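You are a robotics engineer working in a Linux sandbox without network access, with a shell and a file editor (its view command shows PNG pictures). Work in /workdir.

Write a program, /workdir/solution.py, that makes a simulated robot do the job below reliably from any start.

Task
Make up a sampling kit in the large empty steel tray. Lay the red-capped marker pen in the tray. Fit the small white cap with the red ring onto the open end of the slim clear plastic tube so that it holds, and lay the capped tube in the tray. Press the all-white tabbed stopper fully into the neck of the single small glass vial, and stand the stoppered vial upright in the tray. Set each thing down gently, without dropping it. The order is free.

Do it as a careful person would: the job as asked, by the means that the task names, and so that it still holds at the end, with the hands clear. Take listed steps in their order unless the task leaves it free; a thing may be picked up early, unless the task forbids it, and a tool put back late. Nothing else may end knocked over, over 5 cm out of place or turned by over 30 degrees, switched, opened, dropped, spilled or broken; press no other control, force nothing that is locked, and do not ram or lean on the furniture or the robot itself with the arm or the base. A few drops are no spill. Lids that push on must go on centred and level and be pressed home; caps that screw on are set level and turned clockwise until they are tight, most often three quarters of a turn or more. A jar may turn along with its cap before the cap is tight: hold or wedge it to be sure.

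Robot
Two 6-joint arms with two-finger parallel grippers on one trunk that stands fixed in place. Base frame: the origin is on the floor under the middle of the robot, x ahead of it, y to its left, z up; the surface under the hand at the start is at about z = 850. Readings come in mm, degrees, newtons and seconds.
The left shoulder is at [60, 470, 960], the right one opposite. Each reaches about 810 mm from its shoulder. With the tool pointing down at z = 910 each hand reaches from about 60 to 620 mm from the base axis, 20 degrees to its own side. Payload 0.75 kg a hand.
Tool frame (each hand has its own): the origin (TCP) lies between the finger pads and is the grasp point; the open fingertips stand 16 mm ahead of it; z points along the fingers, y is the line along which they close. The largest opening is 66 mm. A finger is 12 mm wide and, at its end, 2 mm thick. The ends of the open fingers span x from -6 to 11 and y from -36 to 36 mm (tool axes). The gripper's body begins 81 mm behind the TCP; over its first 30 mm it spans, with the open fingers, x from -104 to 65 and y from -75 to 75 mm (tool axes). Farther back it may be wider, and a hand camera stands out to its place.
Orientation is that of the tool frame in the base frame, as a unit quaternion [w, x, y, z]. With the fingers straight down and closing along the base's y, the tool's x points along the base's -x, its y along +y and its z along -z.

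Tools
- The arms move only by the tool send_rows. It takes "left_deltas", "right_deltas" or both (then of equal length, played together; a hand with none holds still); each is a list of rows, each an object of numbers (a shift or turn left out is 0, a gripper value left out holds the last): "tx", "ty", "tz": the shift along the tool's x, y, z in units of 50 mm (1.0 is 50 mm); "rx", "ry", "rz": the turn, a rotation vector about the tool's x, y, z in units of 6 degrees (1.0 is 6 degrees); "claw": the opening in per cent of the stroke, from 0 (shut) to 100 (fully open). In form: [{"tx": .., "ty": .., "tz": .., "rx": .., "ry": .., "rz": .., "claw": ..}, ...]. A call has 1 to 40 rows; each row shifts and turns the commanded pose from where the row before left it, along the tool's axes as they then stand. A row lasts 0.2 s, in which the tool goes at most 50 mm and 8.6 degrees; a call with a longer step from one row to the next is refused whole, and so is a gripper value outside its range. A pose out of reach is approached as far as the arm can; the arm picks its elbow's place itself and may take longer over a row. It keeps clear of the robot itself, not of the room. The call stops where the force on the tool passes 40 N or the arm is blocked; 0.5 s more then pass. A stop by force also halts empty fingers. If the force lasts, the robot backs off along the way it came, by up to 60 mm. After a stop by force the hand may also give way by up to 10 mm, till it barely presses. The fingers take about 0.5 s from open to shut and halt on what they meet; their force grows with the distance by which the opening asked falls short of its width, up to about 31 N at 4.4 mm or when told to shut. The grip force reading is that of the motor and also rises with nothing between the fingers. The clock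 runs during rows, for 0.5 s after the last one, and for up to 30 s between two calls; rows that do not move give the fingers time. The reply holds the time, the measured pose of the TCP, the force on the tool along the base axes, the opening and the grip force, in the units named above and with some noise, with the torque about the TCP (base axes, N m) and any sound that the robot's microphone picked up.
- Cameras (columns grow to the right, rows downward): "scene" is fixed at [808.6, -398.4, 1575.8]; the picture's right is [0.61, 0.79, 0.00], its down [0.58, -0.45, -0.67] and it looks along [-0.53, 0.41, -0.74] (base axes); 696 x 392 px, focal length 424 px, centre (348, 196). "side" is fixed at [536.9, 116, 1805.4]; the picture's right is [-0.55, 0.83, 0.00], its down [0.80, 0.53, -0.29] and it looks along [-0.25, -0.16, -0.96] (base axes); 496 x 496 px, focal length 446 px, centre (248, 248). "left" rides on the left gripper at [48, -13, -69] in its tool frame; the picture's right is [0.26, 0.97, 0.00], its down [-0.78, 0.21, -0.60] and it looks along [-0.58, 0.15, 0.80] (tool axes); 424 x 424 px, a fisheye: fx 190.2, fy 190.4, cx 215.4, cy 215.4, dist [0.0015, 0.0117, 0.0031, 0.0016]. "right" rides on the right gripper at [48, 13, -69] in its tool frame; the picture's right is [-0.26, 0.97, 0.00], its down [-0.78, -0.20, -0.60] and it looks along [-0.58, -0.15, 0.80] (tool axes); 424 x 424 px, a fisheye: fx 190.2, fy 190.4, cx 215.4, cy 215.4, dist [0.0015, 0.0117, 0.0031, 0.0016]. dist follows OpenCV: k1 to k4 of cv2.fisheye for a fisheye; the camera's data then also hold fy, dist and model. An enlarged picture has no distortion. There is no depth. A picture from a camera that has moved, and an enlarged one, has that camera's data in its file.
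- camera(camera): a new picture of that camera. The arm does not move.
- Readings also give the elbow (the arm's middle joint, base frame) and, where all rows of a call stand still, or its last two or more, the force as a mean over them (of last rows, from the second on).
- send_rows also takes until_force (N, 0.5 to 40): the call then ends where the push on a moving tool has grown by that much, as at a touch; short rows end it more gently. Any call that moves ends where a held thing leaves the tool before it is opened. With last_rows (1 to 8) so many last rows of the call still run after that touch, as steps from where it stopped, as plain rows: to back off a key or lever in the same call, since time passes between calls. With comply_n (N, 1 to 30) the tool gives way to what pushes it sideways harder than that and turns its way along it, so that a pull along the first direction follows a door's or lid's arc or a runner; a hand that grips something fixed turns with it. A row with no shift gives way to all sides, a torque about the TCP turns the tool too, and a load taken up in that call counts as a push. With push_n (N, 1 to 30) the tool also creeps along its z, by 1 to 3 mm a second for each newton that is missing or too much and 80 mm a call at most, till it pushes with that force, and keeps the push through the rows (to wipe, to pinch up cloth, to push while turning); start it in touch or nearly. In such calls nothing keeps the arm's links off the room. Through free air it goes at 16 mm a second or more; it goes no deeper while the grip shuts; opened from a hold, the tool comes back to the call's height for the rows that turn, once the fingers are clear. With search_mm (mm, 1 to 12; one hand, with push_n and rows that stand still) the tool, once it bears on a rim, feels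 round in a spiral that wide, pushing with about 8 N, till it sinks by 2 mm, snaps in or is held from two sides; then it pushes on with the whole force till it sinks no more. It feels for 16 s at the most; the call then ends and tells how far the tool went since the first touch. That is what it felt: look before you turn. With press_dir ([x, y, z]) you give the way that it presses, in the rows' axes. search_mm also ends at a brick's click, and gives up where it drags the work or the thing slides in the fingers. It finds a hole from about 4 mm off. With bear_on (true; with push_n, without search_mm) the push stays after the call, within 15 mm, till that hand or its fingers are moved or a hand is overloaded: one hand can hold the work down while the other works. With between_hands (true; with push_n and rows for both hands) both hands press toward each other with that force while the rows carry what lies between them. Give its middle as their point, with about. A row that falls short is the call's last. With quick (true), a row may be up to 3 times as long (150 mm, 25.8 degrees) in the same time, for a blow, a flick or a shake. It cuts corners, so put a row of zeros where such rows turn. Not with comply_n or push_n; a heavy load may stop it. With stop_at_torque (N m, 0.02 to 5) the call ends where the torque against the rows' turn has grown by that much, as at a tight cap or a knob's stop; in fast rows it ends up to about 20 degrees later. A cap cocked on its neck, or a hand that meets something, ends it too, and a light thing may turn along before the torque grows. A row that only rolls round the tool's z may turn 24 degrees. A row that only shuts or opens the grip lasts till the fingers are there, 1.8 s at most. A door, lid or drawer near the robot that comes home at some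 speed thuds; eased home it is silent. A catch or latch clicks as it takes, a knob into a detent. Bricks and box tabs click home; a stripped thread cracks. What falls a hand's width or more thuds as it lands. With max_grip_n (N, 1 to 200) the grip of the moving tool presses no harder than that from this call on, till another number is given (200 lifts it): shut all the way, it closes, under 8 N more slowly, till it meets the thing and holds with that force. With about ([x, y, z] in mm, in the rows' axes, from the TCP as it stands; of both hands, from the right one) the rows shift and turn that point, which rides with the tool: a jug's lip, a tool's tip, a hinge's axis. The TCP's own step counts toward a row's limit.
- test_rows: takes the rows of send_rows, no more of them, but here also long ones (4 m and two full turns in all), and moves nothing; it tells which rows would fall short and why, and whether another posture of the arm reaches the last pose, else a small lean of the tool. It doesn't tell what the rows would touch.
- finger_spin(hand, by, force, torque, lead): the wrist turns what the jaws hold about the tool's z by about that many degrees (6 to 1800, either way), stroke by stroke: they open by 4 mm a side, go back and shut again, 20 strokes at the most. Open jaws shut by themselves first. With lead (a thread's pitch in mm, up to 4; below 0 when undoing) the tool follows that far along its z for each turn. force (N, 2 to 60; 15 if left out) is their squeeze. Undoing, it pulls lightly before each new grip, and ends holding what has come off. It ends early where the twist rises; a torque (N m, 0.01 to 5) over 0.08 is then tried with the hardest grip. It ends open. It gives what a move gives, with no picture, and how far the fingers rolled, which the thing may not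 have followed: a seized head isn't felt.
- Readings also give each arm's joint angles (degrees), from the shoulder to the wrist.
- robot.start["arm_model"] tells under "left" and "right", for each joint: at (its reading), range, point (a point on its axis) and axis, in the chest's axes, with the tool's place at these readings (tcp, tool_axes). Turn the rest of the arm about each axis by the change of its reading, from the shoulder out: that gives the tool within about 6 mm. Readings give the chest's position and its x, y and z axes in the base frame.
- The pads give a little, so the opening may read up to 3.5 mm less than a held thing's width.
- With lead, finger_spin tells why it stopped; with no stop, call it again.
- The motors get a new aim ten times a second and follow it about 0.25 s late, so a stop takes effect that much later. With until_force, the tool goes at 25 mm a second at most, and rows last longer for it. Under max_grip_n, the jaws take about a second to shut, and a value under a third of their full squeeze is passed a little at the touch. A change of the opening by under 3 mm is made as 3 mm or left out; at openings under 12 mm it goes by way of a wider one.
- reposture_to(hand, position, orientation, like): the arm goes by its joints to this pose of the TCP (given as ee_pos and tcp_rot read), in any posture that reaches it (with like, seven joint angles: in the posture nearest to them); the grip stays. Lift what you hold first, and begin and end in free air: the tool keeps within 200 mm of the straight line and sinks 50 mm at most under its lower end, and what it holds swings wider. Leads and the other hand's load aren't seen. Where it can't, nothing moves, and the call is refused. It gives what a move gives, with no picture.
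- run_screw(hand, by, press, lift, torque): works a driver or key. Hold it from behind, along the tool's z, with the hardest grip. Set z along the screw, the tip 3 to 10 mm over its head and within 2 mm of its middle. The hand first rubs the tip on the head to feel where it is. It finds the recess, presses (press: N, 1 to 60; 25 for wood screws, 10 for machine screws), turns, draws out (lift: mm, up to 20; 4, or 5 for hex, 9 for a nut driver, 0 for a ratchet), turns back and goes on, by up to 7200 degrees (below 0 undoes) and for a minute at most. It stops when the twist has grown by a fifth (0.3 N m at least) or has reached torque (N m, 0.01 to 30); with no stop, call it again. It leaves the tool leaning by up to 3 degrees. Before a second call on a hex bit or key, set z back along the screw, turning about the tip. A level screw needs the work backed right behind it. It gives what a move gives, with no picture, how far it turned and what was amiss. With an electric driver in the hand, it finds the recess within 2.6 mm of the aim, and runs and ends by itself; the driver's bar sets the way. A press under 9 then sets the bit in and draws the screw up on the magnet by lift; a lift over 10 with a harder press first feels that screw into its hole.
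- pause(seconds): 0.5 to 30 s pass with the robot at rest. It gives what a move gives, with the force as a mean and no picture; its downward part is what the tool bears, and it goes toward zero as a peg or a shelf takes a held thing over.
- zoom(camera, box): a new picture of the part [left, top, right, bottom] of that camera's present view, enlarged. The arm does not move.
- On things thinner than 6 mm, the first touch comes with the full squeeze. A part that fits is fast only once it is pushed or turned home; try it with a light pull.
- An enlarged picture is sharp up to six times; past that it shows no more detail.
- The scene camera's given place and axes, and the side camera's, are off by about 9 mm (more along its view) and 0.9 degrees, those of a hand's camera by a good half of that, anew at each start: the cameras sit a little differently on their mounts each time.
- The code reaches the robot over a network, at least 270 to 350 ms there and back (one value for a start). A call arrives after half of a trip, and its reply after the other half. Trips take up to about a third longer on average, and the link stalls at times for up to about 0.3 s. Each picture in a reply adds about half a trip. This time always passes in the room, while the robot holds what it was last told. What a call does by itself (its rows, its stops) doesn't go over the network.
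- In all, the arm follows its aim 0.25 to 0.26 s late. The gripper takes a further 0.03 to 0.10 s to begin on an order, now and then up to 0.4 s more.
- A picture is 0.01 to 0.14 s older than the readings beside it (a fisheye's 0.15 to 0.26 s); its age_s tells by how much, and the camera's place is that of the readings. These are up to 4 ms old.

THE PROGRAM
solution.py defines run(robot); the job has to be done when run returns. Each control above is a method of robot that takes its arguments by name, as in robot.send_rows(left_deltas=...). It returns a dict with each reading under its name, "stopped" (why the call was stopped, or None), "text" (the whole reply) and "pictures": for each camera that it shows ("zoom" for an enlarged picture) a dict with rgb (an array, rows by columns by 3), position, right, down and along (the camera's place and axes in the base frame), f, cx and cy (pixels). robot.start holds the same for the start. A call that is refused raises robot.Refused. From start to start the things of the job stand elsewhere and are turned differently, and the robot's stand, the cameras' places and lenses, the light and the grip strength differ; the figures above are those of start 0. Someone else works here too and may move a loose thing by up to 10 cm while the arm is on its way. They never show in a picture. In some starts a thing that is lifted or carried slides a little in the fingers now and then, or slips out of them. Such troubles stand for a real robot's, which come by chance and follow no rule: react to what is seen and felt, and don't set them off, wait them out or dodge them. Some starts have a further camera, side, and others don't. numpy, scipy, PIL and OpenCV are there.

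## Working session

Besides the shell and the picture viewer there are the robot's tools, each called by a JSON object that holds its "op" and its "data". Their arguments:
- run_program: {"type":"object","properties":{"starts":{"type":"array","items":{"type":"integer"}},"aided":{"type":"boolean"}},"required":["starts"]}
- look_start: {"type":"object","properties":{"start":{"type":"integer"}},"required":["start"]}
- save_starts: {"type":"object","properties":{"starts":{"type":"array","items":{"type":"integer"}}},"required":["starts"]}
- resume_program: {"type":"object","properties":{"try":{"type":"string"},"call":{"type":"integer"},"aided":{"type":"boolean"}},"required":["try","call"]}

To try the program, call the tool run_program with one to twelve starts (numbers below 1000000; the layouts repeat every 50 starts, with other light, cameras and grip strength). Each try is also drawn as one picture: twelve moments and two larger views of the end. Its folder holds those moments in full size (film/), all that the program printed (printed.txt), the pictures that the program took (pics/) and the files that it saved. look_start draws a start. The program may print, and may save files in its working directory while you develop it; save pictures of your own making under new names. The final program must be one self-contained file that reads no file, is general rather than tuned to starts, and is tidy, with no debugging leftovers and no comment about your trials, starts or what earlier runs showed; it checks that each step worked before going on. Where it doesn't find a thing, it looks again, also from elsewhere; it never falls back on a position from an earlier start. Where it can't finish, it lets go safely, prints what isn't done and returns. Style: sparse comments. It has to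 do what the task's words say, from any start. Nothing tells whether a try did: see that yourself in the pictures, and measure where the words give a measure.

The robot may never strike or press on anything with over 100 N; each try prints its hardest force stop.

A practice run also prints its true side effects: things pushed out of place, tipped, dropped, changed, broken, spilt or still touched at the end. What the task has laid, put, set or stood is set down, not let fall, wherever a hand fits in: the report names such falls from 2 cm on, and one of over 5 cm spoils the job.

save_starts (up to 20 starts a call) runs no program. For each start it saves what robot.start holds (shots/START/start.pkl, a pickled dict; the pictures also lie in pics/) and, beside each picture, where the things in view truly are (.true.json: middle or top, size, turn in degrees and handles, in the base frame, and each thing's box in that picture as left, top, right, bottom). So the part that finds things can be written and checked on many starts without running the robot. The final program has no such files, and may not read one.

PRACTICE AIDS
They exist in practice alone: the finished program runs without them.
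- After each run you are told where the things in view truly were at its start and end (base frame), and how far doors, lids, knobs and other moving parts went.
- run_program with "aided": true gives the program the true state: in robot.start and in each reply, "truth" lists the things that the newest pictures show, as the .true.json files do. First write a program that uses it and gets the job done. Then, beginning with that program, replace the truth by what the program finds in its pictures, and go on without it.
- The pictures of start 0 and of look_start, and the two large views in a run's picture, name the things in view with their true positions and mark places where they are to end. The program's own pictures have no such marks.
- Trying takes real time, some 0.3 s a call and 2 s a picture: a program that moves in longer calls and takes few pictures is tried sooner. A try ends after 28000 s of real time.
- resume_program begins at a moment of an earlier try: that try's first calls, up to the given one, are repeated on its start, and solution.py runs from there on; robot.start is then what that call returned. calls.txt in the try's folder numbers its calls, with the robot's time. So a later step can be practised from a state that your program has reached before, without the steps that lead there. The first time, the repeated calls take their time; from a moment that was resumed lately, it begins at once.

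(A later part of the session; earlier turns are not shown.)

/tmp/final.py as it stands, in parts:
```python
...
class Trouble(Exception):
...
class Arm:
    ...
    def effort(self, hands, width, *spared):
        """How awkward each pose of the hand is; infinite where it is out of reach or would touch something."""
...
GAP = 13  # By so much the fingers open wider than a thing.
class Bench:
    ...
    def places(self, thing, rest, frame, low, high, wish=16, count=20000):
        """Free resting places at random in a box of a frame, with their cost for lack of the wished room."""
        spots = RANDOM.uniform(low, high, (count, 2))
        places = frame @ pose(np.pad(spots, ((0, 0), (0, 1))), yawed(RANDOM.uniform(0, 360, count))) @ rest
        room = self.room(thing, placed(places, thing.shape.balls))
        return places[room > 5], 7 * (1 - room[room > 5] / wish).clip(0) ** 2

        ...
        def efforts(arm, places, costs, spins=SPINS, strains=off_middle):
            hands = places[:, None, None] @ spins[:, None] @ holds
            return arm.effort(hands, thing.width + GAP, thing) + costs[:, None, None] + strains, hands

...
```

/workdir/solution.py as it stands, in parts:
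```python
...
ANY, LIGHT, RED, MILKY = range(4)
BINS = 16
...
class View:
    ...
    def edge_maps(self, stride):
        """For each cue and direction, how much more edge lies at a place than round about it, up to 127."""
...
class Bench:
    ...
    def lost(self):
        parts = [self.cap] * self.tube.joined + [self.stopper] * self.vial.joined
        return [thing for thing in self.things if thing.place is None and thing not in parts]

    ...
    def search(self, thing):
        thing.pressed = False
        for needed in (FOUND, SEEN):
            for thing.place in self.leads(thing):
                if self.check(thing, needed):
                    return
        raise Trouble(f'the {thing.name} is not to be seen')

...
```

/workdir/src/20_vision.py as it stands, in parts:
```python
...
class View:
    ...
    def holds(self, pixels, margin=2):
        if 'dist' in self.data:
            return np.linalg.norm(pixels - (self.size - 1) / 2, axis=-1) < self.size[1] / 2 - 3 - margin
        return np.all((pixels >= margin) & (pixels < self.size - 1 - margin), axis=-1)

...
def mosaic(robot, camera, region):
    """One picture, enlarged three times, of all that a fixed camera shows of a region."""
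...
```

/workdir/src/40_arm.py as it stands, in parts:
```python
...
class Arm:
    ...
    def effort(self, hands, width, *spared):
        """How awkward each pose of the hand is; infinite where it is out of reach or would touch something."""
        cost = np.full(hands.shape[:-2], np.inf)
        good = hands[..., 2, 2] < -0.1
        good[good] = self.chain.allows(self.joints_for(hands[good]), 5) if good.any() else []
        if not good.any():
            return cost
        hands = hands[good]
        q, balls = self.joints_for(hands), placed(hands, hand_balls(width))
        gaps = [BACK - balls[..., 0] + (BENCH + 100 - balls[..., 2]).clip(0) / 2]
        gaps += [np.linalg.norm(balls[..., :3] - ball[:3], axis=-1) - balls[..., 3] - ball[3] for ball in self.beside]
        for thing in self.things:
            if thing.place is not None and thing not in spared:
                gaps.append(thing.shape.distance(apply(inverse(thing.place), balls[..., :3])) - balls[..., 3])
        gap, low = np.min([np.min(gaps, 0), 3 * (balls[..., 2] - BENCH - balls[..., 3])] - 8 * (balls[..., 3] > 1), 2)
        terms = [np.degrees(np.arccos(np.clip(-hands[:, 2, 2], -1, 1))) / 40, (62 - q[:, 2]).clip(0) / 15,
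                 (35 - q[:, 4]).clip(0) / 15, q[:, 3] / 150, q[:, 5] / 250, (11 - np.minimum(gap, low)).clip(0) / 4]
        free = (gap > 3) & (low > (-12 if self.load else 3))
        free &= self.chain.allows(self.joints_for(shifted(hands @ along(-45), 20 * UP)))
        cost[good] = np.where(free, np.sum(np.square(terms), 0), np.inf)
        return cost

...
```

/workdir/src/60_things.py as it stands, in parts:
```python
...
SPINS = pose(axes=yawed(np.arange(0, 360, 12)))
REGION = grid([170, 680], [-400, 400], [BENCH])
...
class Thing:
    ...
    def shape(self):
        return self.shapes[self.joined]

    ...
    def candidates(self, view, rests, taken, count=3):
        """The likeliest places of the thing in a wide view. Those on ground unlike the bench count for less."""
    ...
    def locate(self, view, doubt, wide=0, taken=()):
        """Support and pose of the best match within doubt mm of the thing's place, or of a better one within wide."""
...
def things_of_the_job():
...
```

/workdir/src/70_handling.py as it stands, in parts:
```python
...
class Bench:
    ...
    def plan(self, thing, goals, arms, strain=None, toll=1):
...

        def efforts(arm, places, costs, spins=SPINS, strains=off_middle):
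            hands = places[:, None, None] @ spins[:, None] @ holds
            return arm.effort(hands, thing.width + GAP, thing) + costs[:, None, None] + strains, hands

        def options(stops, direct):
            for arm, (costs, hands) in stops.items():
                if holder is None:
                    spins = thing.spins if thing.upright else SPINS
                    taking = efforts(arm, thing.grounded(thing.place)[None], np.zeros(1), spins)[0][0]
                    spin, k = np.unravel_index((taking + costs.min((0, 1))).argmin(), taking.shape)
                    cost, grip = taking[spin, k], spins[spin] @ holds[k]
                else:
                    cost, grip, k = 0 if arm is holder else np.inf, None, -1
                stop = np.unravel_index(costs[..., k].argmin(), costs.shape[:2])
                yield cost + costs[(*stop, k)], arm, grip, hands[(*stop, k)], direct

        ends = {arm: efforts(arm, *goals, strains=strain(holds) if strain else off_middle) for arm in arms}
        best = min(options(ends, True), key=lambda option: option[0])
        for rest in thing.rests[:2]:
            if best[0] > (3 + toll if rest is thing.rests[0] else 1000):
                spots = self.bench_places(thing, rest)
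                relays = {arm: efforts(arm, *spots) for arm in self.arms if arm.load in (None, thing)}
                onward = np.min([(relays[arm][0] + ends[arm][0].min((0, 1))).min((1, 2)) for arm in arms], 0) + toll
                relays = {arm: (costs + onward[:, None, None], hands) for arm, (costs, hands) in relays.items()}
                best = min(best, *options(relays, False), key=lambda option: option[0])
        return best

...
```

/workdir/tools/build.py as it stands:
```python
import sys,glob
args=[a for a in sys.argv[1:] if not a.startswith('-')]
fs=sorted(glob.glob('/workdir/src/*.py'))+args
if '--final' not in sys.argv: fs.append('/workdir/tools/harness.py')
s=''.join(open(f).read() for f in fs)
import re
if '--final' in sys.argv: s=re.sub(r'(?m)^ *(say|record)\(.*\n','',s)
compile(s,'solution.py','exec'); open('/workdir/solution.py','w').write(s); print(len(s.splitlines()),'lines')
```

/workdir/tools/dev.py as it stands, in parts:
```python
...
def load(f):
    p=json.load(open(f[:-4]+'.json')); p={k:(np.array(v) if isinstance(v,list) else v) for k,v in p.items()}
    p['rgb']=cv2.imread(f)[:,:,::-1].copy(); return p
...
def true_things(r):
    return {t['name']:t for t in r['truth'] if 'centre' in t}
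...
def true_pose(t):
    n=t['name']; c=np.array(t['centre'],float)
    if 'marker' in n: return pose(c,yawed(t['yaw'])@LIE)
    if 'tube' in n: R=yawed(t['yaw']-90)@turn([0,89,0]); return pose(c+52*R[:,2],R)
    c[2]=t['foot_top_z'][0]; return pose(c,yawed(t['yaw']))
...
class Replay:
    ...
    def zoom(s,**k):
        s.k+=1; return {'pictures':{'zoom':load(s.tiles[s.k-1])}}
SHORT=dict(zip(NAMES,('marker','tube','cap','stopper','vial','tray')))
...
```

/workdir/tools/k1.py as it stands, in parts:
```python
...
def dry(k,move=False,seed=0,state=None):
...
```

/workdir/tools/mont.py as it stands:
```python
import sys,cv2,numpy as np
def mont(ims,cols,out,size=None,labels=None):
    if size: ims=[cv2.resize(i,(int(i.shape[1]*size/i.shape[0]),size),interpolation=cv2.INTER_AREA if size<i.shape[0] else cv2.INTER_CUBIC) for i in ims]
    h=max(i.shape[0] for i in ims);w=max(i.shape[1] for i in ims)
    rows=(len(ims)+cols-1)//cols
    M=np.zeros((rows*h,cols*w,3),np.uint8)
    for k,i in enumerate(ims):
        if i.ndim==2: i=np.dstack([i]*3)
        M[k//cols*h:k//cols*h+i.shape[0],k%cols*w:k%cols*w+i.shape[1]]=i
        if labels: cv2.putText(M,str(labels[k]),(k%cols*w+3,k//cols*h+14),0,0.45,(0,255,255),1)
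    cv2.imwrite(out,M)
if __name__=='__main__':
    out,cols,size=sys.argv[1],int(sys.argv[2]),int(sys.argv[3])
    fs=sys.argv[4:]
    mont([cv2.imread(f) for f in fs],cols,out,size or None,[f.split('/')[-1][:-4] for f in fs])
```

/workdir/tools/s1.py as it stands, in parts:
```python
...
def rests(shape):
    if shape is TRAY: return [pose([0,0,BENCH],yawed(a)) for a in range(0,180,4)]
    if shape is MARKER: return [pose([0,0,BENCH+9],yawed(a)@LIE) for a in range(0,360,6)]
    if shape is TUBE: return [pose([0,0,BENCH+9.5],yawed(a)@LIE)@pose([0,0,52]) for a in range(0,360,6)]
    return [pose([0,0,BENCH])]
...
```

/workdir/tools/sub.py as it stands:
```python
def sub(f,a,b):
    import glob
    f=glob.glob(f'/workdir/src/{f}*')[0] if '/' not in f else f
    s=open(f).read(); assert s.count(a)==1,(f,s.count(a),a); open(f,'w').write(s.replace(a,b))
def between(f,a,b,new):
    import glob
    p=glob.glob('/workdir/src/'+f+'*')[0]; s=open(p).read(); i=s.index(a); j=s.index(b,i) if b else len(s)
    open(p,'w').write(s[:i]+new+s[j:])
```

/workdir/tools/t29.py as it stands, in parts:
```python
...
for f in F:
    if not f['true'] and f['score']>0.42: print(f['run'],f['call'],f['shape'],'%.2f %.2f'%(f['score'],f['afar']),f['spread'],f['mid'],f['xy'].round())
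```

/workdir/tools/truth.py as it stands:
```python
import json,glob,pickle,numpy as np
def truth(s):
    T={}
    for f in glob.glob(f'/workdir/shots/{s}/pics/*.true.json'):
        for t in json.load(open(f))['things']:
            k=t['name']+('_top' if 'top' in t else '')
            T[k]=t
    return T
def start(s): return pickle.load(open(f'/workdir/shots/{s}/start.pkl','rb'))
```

View /workdir/runs/042_start900012/film.png

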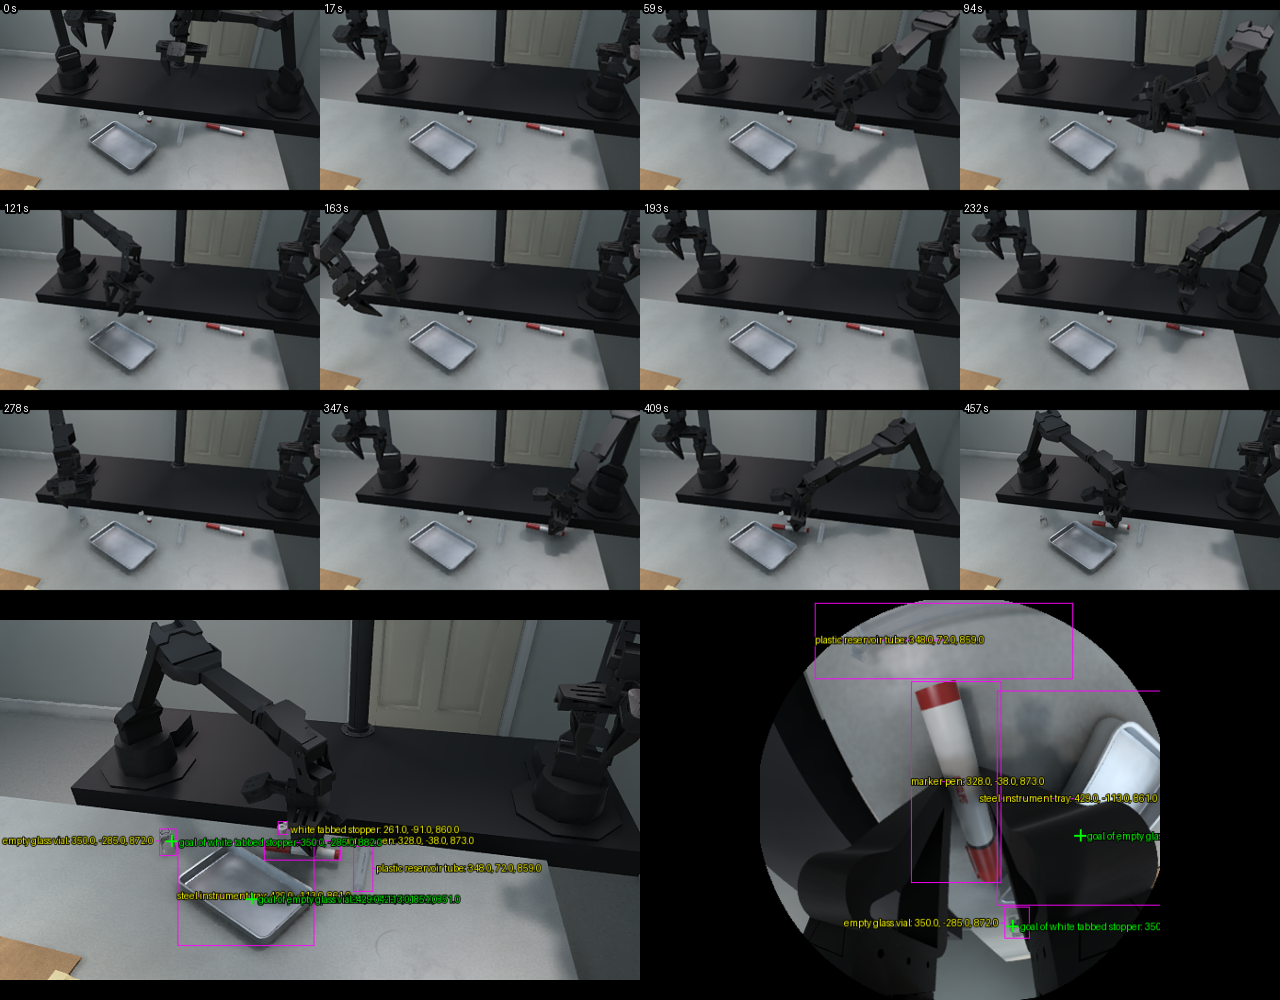

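View /workdir/v/fin042.png

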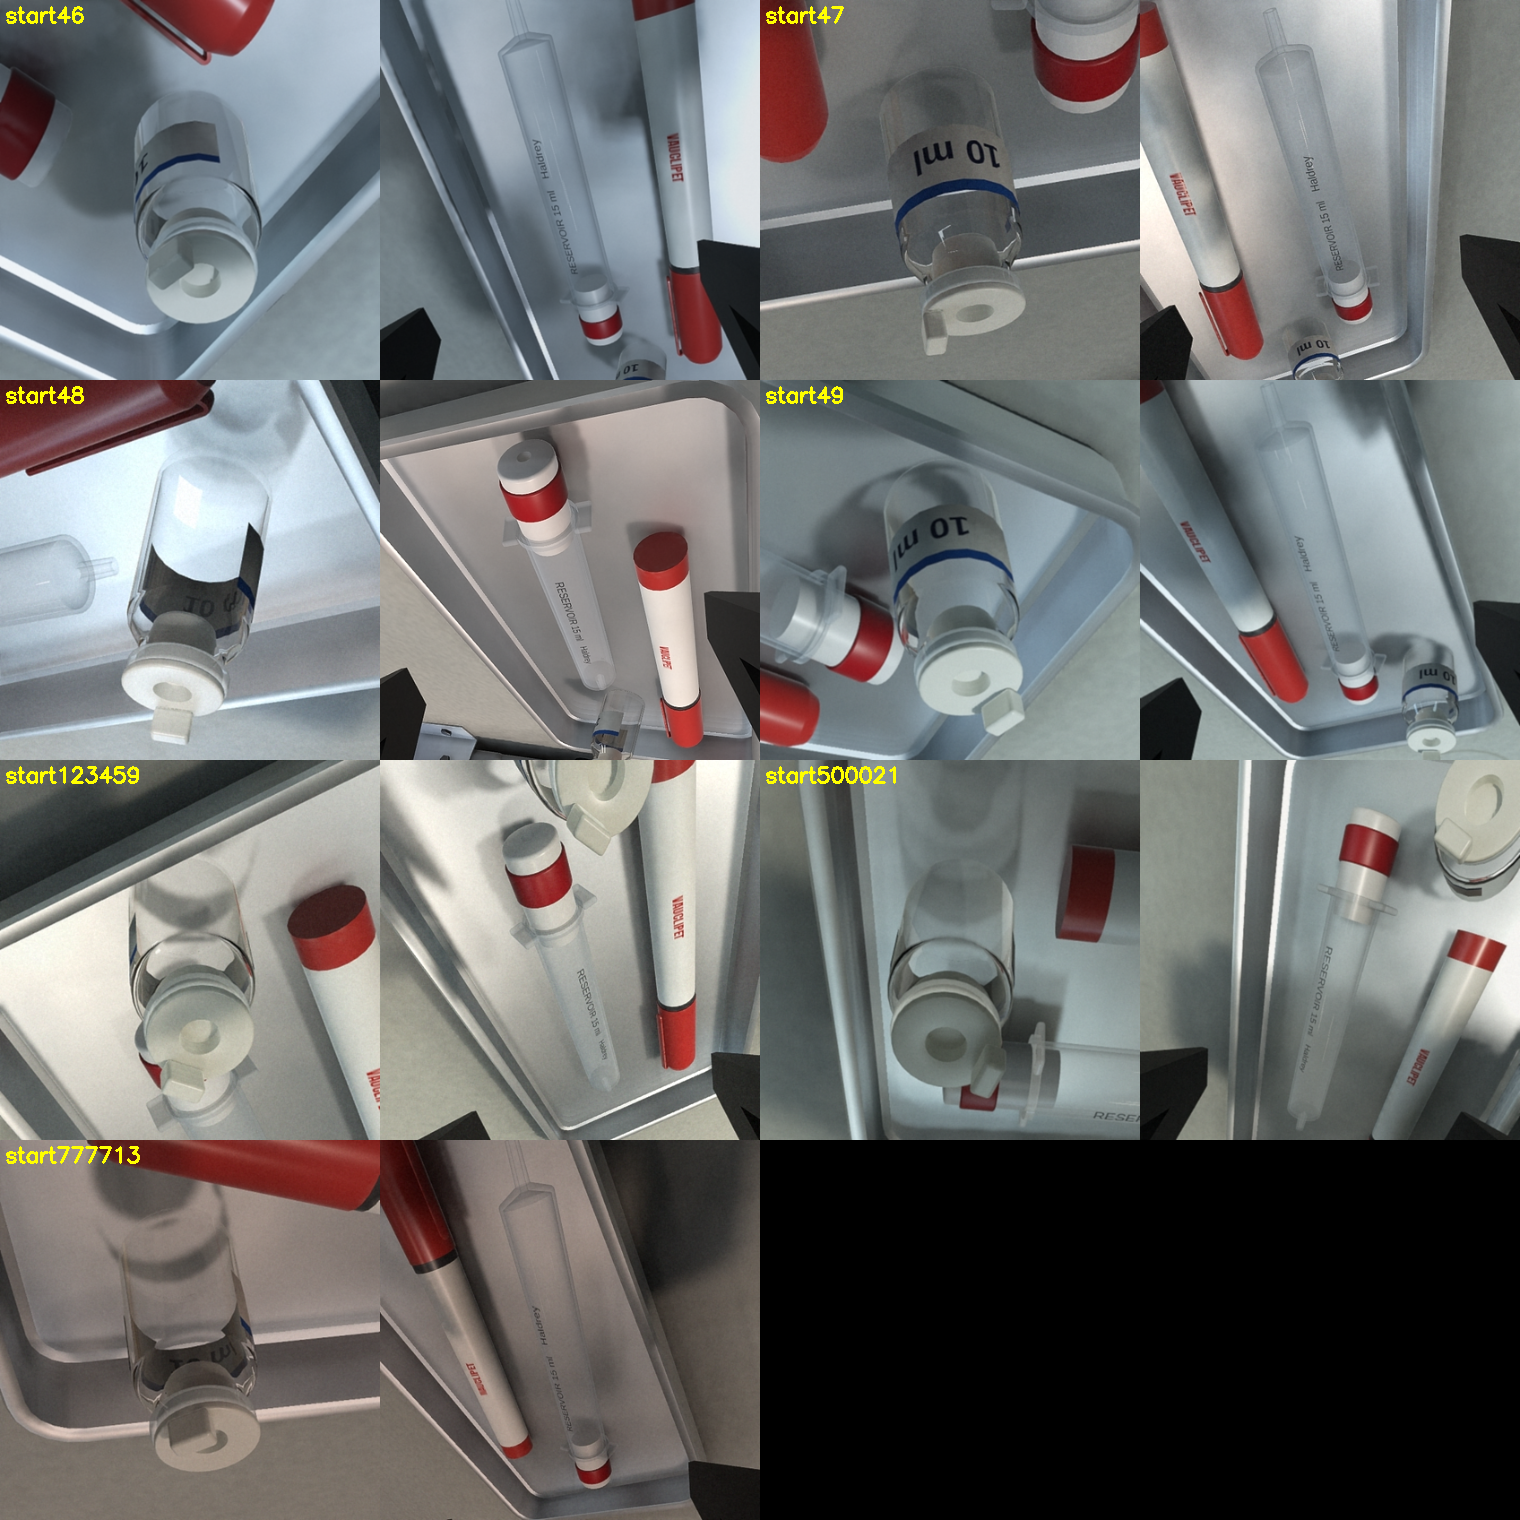

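```bash
cd /workdir/tools; cat dev.py | head -40; cat > m1.py <<'EOF'
import tracemalloc,resource,collections
from k1 import *
print('base',resource.getrusage(0).ru_maxrss//1024)
PEAK=collections.defaultdict(int); STACK=[]
def watch(cls,name):
    old=getattr(cls,name)
    def f(*a,**k):
        if STACK: STACK[-1]=max(STACK[-1],tracemalloc.get_traced_memory()[1])
        tracemalloc.reset_peak(); base=tracemalloc.get_traced_memory()[0]; STACK.append(0)
        try: return old(*a,**k)
        finally:
            p=max(STACK.pop(),tracemalloc.get_traced_memory()[1]); PEAK[name]=max(PEAK[name],(p-base)>>20)
            if STACK: STACK[-1]=max(STACK[-1],p)
    setattr(cls,name,f)
for c,ns in((Arm,'effort travel'),(Bench,'plan places hindrance inspect'),(Job,'access meeting')):
    for n in ns.split(): watch(c,n)
tracemalloc.start()
for k in eval(sys.argv[1]): dry(k); print(dict(PEAK),'rss',resource.getrusage(0).ru_maxrss//1024)
EOF
python3 m1.py "[12,3]"
```

```text
import sys,glob,json,pickle,time; sys.path.insert(0,'/workdir/tools')
import os
for _f in sorted(glob.glob('/workdir/src/*.py')): exec(compile(open(_f).read(),_f,'exec'),globals())
from mont import mont
np.set_printoptions(precision=2,suppress=True,linewidth=200)
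def load(f):
    p=json.load(open(f[:-4]+'.json')); p={k:(np.array(v) if isinstance(v,list) else v) for k,v in p.items()}
    p['rgb']=cv2.imread(f)[:,:,::-1].copy(); return p
def stretch(im):
    lo,hi=np.percentile(im,[0.5,99.8]); return np.clip((im.astype(float)-lo)/(hi-lo)*255,0,255).astype(np.uint8)
def draw(view,items,s=2,crop=None,hidden=None):
    im=cv2.resize(stretch(view.data['rgb'][:,:,::-1]),None,fx=s,fy=s,interpolation=cv2.INTER_CUBIC); allp=[]
    for k,(shape,place) in enumerate(items):
        px=outline(view,shape,place)[1]; allp.append(px)
        for p in px:
            if abs(p).max()<5000: cv2.circle(im,tuple(int(round(x*16)) for x in ((p+.5)*s-.5)),18,[(0,255,0),(0,255,255),(255,0,255),(255,255,0)][k%4],-1,cv2.LINE_AA,4)
    if crop is not None:
        p=np.vstack(allp)*s; c=(p.min(0)+p.max(0))/2; w=(p.max(0)-p.min(0)).max()/2*(1+crop)
        im=cv2.getRectSubPix(im,(int(2*w),int(2*w)),tuple(c))
    return im
def true_things(r):
    return {t['name']:t for t in r['truth'] if 'centre' in t}
LIE=turn([0,90,0])
def true_pose(t):
    n=t['name']; c=np.array(t['centre'],float)
    if 'marker' in n: return pose(c,yawed(t['yaw'])@LIE)
    if 'tube' in n: R=yawed(t['yaw']-90)@turn([0,89,0]); return pose(c+52*R[:,2],R)
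    c[2]=t['foot_top_z'][0]; return pose(c,yawed(t['yaw']))
NAMES={'marker pen':MARKER,'plastic reservoir tube':TUBE,'red-ringed cap':CAP,'white tabbed stopper':STOPPER,'empty glass vial':VIAL,'steel instrument tray':TRAY}
def quat_R(q): return Rotation.from_quat([q[1],q[2],q[3],q[0]]).as_matrix()
def run_pics(run):
    "(log index, file) for each picture"
    L=pickle.load(open(f'{run}/log.pkl','rb')); fs=sorted((f for f in glob.glob(f'{run}/pics/*.png') if not os.path.basename(f).startswith('000')),key=lambda f:int(os.path.basename(f).split('_')[0]))
    idx=[i for i,l in enumerate(L) if i and l[2]['pics']]
    fs=fs[len(fs)-len(idx):]
    return L,list(zip(idx,fs))
class Replay:
    "serves the scene tiles of a run"
    def __init__(s,run,first=0):
        L,P=run_pics(run); s.L=L
base 93
12 ok 31s l:marker r:marker 0 r:cap 0 l:tube 1 r:tube 0 r:stopper 0 r:vial 1 | high {'marker': 48, 'cap': 153, 'tube': 42, 'stopper': 70, 'vial': 39}
{'effort': 564, 'travel': 33, 'inspect': 14, 'places': 52, 'hindrance': 443, 'plan': 659, 'access': 63, 'meeting': 37} rss 804
3 ok 19s l:marker 3 r:cap 0 l:tube 1 l:tube 2 r:stopper 0 r:vial 2 | high {'marker': 37, 'cap': 168, 'tube': 41, 'stopper': 71, 'vial': 37}
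{'effort': 564, 'travel': 33, 'inspect': 17, 'places': 52, 'hindrance': 443, 'plan': 659, 'access': 63, 'meeting': 58} rss 804
```

```bash
cd /workdir; cat > /tmp/ed.py <<'EOF'
import sys; sys.path.insert(0,'tools')
from sub import sub, between
sub('40','''would touch something."""
        cost = np.full(hands.shape[:-2], np.inf)
        good = hands[..., 2, 2] < -0.1
''','''would touch something."""
        poses = hands.reshape(-1, 4, 4)
        batches = np.array_split(poses, len(poses) // 3000 + 1)
        return np.concatenate([self.batch_effort(batch, width, spared) for batch in batches]).reshape(hands.shape[:-2])

    def batch_effort(self, hands, width, spared):
        cost, good = np.full(len(hands), np.inf), hands[:, 2, 2] < -0.1
''')
between('70','        def efforts(arm, places, costs','        def options','''        def efforts(arm, places, costs, spins=SPINS, strains=off_middle):
            each = [arm.effort(place @ spins[:, None] @ holds, thing.width + GAP, thing) for place in places]
            return np.reshape(each, (-1, len(spins), len(holds))) + costs[:, None, None] + strains, places

''')
sub('70','for arm, (costs, hands) in stops.items():','for arm, (costs, places) in stops.items():')
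sub('70','''                stop = np.unravel_index(costs[..., k].argmin(), costs.shape[:2])
                yield cost + costs[(*stop, k)], arm, grip, hands[(*stop, k)], direct
''','''                stop, spin = np.unravel_index(costs[..., k].argmin(), costs.shape[:2])
                yield cost + costs[stop, spin, k], arm, grip, places[stop] @ SPINS[spin] @ holds[k], direct
''')
sub('70','''{arm: (costs + onward[:, None, None], hands) for arm, (costs, hands) in relays.items()}''','''{arm: (costs + onward[:, None, None], places) for arm, (costs, places) in relays.items()}''')
EOF
python3 /tmp/ed.py; cd tools; python3 m1.py "[12,3]"; sed -n 40,70p dev.py; cat t34.py | head -30
```

```text
base 93
12 ok 53s l:marker r:marker 0 r:cap 0 l:tube 1 r:tube 0 r:stopper 0 r:vial 1 | high {'marker': 48, 'cap': 153, 'tube': 42, 'stopper': 70, 'vial': 39}
{'effort': 7, 'travel': 33, 'inspect': 14, 'places': 52, 'hindrance': 46, 'plan': 16, 'access': 10, 'meeting': 8} rss 152
3 ok 30s l:marker 3 r:cap 0 l:tube 1 l:tube 2 r:stopper 0 r:vial 2 | high {'marker': 37, 'cap': 168, 'tube': 41, 'stopper': 71, 'vial': 37}
{'effort': 7, 'travel': 33, 'inspect': 17, 'places': 52, 'hindrance': 46, 'plan': 16, 'access': 11, 'meeting': 11} rss 159
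        L,P=run_pics(run); s.L=L
        s.tiles=[f for i,f in P if i>=first and L[i][0]=='zoom' and L[i][1]['camera']=='scene']
        s.start={'pictures':{'scene':load(f'{run}/pics/000_scene.png')}}; s.k=0
    def zoom(s,**k):
        s.k+=1; return {'pictures':{'zoom':load(s.tiles[s.k-1])}}
SHORT=dict(zip(NAMES,('marker','tube','cap','stopper','vial','tray')))
def extras(runs,kind,name=None):
    for run in runs:
        L,P=run_pics(run); P=dict(P)
        for e in pickle.load(open(run+'/extra.pkl','rb')):
            if e['kind']==kind and name in (None,e.get('name')):
                e['run']=run; e['file']=P.get(e['call']); yield e
def view_of(e,file=None):
    pic=load(file or e['file']); eye=e['mount'][:3,3]; back=inverse(e['hand']); w=e['width']
    if e['kind']=='held': return View(pic,e['mount'],lambda p:behind_fingers(p,eye,w+2))
    return View(pic,e['hand']@e['mount'],lambda p:behind_fingers(apply(back,p),eye,w))
from dev import *
from multiprocessing import Pool
def one(name):
    run='../runs/'+name
    r=Replay(run); v=View(mosaic(r,'scene',REGION))
    T=true_things(r.L[0][2]); th=things_of_the_job()
    for t in th: t.place=true_pose(T[[n for n in SHORT if SHORT[n]==t.name][0]])
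    im=draw(v,[(t.shape,t.place) for t in th],1)
    out=[]; taken=[]
    for k,t in enumerate(th):
        C=t.candidates(v,t.rests[:1],taken,5)
        d=[int(np.linalg.norm(apply(c,t.shape.middle)-t.middle)) for c in C]
        out.append((t.name,d))
        for i,c in enumerate(C[:3]):
            p=v.project(apply(c,t.shape.middle)); cv2.putText(im,t.name[:2]+str(i),tuple(int(x) for x in p),0,.7,(0,0,255),2)
        taken+=list(placed(t.locate(v,12,36)[1],t.shape.balls))
    cv2.imwrite(f'/workdir/v/c_{name}.png',im)
    return name,out
with Pool(2) as P:
    for o in P.imap(one,sys.argv[1:],1): print(*o,flush=True)
```

```bash
cd /workdir; cat > /tmp/ed.py <<'EOF'
import sys; sys.path.insert(0,'tools')
from sub import sub, between
sub('70','''        holder = next((arm for arm in self.arms if arm.load is thing), None)
''','''        if not len(goals[0]):
            raise Trouble(f'no room for the {thing.name}')
        holder = next((arm for arm in self.arms if arm.load is thing), None)
''')
EOF
python3 /tmp/ed.py; cd tools; cat > m2.py <<'EOF'
from dev import *
import resource,tracemalloc
tracemalloc.start()
def note(n): print(n,'peak',tracemalloc.get_traced_memory()[1]>>20,'held',tracemalloc.get_traced_memory()[0]>>20,'rss',resource.getrusage(0).ru_maxrss//1024,flush=True); tracemalloc.reset_peak()
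r=Replay('../runs/038_start55'); note('load'); v=View(mosaic(r,'scene',REGION)); note(('mosaic',v.size))
T=true_things(r.L[0][2]); th=things_of_the_job()
for t in th: t.place=true_pose(T[[n for n in SHORT if SHORT[n]==t.name][0]])
for t in th:
    t.candidates(v,t.rests[:1],[]); t.locate(v,12,36); note((t.name,list(v.maps)))
EOF
python3 m2.py & python3 k1.py "[12,3,7]"; wait
```

```text
load peak 10 held 9 rss 123
('mosaic', array([1746,  621])) peak 108 held 59 rss 234
('tray', [4, 3]) peak 207 held 71 rss 362
12 ok 30s l:marker r:marker 0 r:cap 0 l:tube 1 r:tube 0 r:stopper 0 r:vial 1 | high {'marker': 48, 'cap': 153, 'tube': 42, 'stopper': 70, 'vial': 39}
('marker', [4, 3, 2]) peak 224 held 87 rss 378
3 ok 16s l:marker 3 r:cap 0 l:tube 1 l:tube 2 r:stopper 0 r:vial 2 | high {'marker': 37, 'cap': 168, 'tube': 41, 'stopper': 71, 'vial': 37}
('cap', [4, 3, 2, 1]) peak 290 held 153 rss 420
('vial', [4, 3, 2, 1]) peak 231 held 153 rss 420
('stopper', [4, 3, 2, 1]) peak 229 held 153 rss 420
7 ok 28s LIMIT after put left [-61.  43.  29.   0. 108. -61.] l:marker r:marker 1 r:cap 0 l:tube 1 r:tube 0 r:stopper 0 r:vial 1 | high {'marker': 39, 'cap': 168, 'tube': 39, 'stopper': 70, 'vial': 36}
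('tube', [4, 3, 2, 1]) peak 230 held 153 rss 420
```

```bash
cd /workdir; cat > /tmp/ed.py <<'EOF'
import sys; sys.path.insert(0,'tools')
from sub import sub, between
between('20','            power = self.dx ** 2 + self.dy ** 2','                    pooled = cv2.dilate','''            power, floor = self.dx ** 2 + self.dy ** 2, (5 * self.grain) ** 2
            total = power.sum(2) + floor[ANY]
            maps = np.zeros((4, BINS, *(-(-self.size[::-1] // stride))), np.int8)
            spread = np.ones((2 * (stride // 2) + 1,) * 2, np.uint8)
            for k, a in enumerate(2 * np.pi * np.arange(BINS) / BINS):
                across = cv2.addWeighted(self.dx, np.cos(a), self.dy, np.sin(a), 0)
                for cue in ANY, LIGHT, RED, MILKY:
                    if cue == ANY:
                        share = np.einsum('ijk,ijk->ij', across, across) / total
                    else:
                        share = across[..., cue - 1].clip(0) ** 2 / (power[..., cue - 1] + floor[cue])
''')
sub('70','''            self.search(lost[0])
''','''            self.search(lost[0])
        self.last_overview = None
''')
sub('80','except (Trouble, robot.Refused) as trouble:\n            print(f\'Starting','except (Trouble, ValueError, robot.Refused) as trouble:\n            print(f\'Starting')
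EOF
python3 /tmp/ed.py; python3 tools/build.py --final; awk 'length>120{print FNR": "length}' solution.py; cd tools; python3 m2.py; cat > m3.py <<'EOF'
from dev import *
import importlib.util
sp=importlib.util.spec_from_file_location('old','/tmp/final_v1.py'); old=importlib.util.module_from_spec(sp); sp.loader.exec_module(old)
for f in sorted(glob.glob('../runs/042_start46/pics/*zoom.png'))[::14]:
    p=load(f)
    for s in (1,3):
        t=time.time(); a=old.View(p).edge_maps(s); t1=time.time(); b=View(p).edge_maps(s); t2=time.time()
        print(a.shape,abs(a.astype(int)-b).max(),'%.1e'%(a!=b).mean(),'%.2f %.2f'%(t1-t,t2-t1))
EOF
python3 m3.py; diff /tmp/final_v1.py ../solution.py
```

```text
1477 lines
load peak 10 held 9 rss 122
('mosaic', array([1746,  621])) peak 108 held 59 rss 234
('tray', [4, 3]) peak 141 held 70 rss 284
('marker', [4, 3, 2]) peak 157 held 87 rss 301
('cap', [4, 3, 2, 1]) peak 229 held 153 rss 378
('vial', [4, 3, 2, 1]) peak 231 held 153 rss 380
('stopper', [4, 3, 2, 1]) peak 229 held 153 rss 388
('tube', [4, 3, 2, 1]) peak 230 held 153 rss 388
(64, 424, 424) 1 2.6e-07 0.36 0.22
(64, 142, 142) 0 0.0e+00 0.34 0.23
(64, 424, 424) 1 8.7e-08 0.37 0.24
(64, 142, 142) 1 7.7e-07 0.34 0.20
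(64, 424, 424) 1 8.7e-08 0.36 0.22
(64, 142, 142) 1 7.7e-07 0.34 0.20
(64, 424, 424) 1 2.6e-07 0.34 0.22
(64, 142, 142) 1 7.7e-07 0.32 0.20
(64, 424, 424) 1 5.2e-07 0.32 0.21
(64, 142, 142) 0 0.0e+00 0.32 0.19
(64, 424, 424) 1 3.5e-07 0.33 0.21
(64, 142, 142) 0 0.0e+00 0.32 0.19
143,144c143,144
<             power = self.dx ** 2 + self.dy ** 2
<             floor = (5 * self.grain) ** 2
---
>             power, floor = self.dx ** 2 + self.dy ** 2, (5 * self.grain) ** 2
>             total = power.sum(2) + floor[ANY]
147,152c147,153
<             for k in range(BINS):
<                 a = 2 * np.pi * k / BINS
<                 across = np.float32(np.cos(a)) * self.dx + np.float32(np.sin(a)) * self.dy
<                 shares = [(across ** 2).sum(2) / (power.sum(2) + floor[ANY]),
<                           *(across.clip(0) ** 2 / (power + floor[1:])).transpose(2, 0, 1)]
<                 for cue, share in enumerate(shares):
---
>             for k, a in enumerate(2 * np.pi * np.arange(BINS) / BINS):
>                 across = cv2.addWeighted(self.dx, np.cos(a), self.dy, np.sin(a), 0)
>                 for cue in ANY, LIGHT, RED, MILKY:
>                     if cue == ANY:
>                         share = np.einsum('ijk,ijk->ij', across, across) / total
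>                     else:
>                         share = across[..., cue - 1].clip(0) ** 2 / (power[..., cue - 1] + floor[cue])
641,642c642,647
<         cost = np.full(hands.shape[:-2], np.inf)
<         good = hands[..., 2, 2] < -0.1
---
>         poses = hands.reshape(-1, 4, 4)
>         batches = np.array_split(poses, len(poses) // 3000 + 1)
>         return np.concatenate([self.batch_effort(batch, width, spared) for batch in batches]).reshape(hands.shape[:-2])
> 
>     def batch_effort(self, hands, width, spared):
>         cost, good = np.full(len(hands), np.inf), hands[:, 2, 2] < -0.1
1012a1018
>         self.last_overview = None
1146a1153,1154
>         if not len(goals[0]):
>             raise Trouble(f'no room for the {thing.name}')
1152,1153c1160,1161
<             hands = places[:, None, None] @ spins[:, None] @ holds
<             return arm.effort(hands, thing.width + GAP, thing) + costs[:, None, None] + strains, hands
---
>             each = [arm.effort(place @ spins[:, None] @ holds, thing.width + GAP, thing) for place in places]
>             return np.reshape(each, (-1, len(spins), len(holds))) + costs[:, None, None] + strains, places
1156c1164
<             for arm, (costs, hands) in stops.items():
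---
>             for arm, (costs, places) in stops.items():
1164,1165c1172,1173
<                 stop = np.unravel_index(costs[..., k].argmin(), costs.shape[:2])
<                 yield cost + costs[(*stop, k)], arm, grip, hands[(*stop, k)], direct
---
>                 stop, spin = np.unravel_index(costs[..., k].argmin(), costs.shape[:2])
>                 yield cost + costs[stop, spin, k], arm, grip, places[stop] @ SPINS[spin] @ holds[k], direct
1174c1182
<                 relays = {arm: (costs + onward[:, None, None], hands) for arm, (costs, hands) in relays.items()}
---
>                 relays = {arm: (costs + onward[:, None, None], places) for arm, (costs, places) in relays.items()}
1461c1469
<         except (Trouble, robot.Refused) as trouble:
---
>         except (Trouble, ValueError, robot.Refused) as trouble:
```

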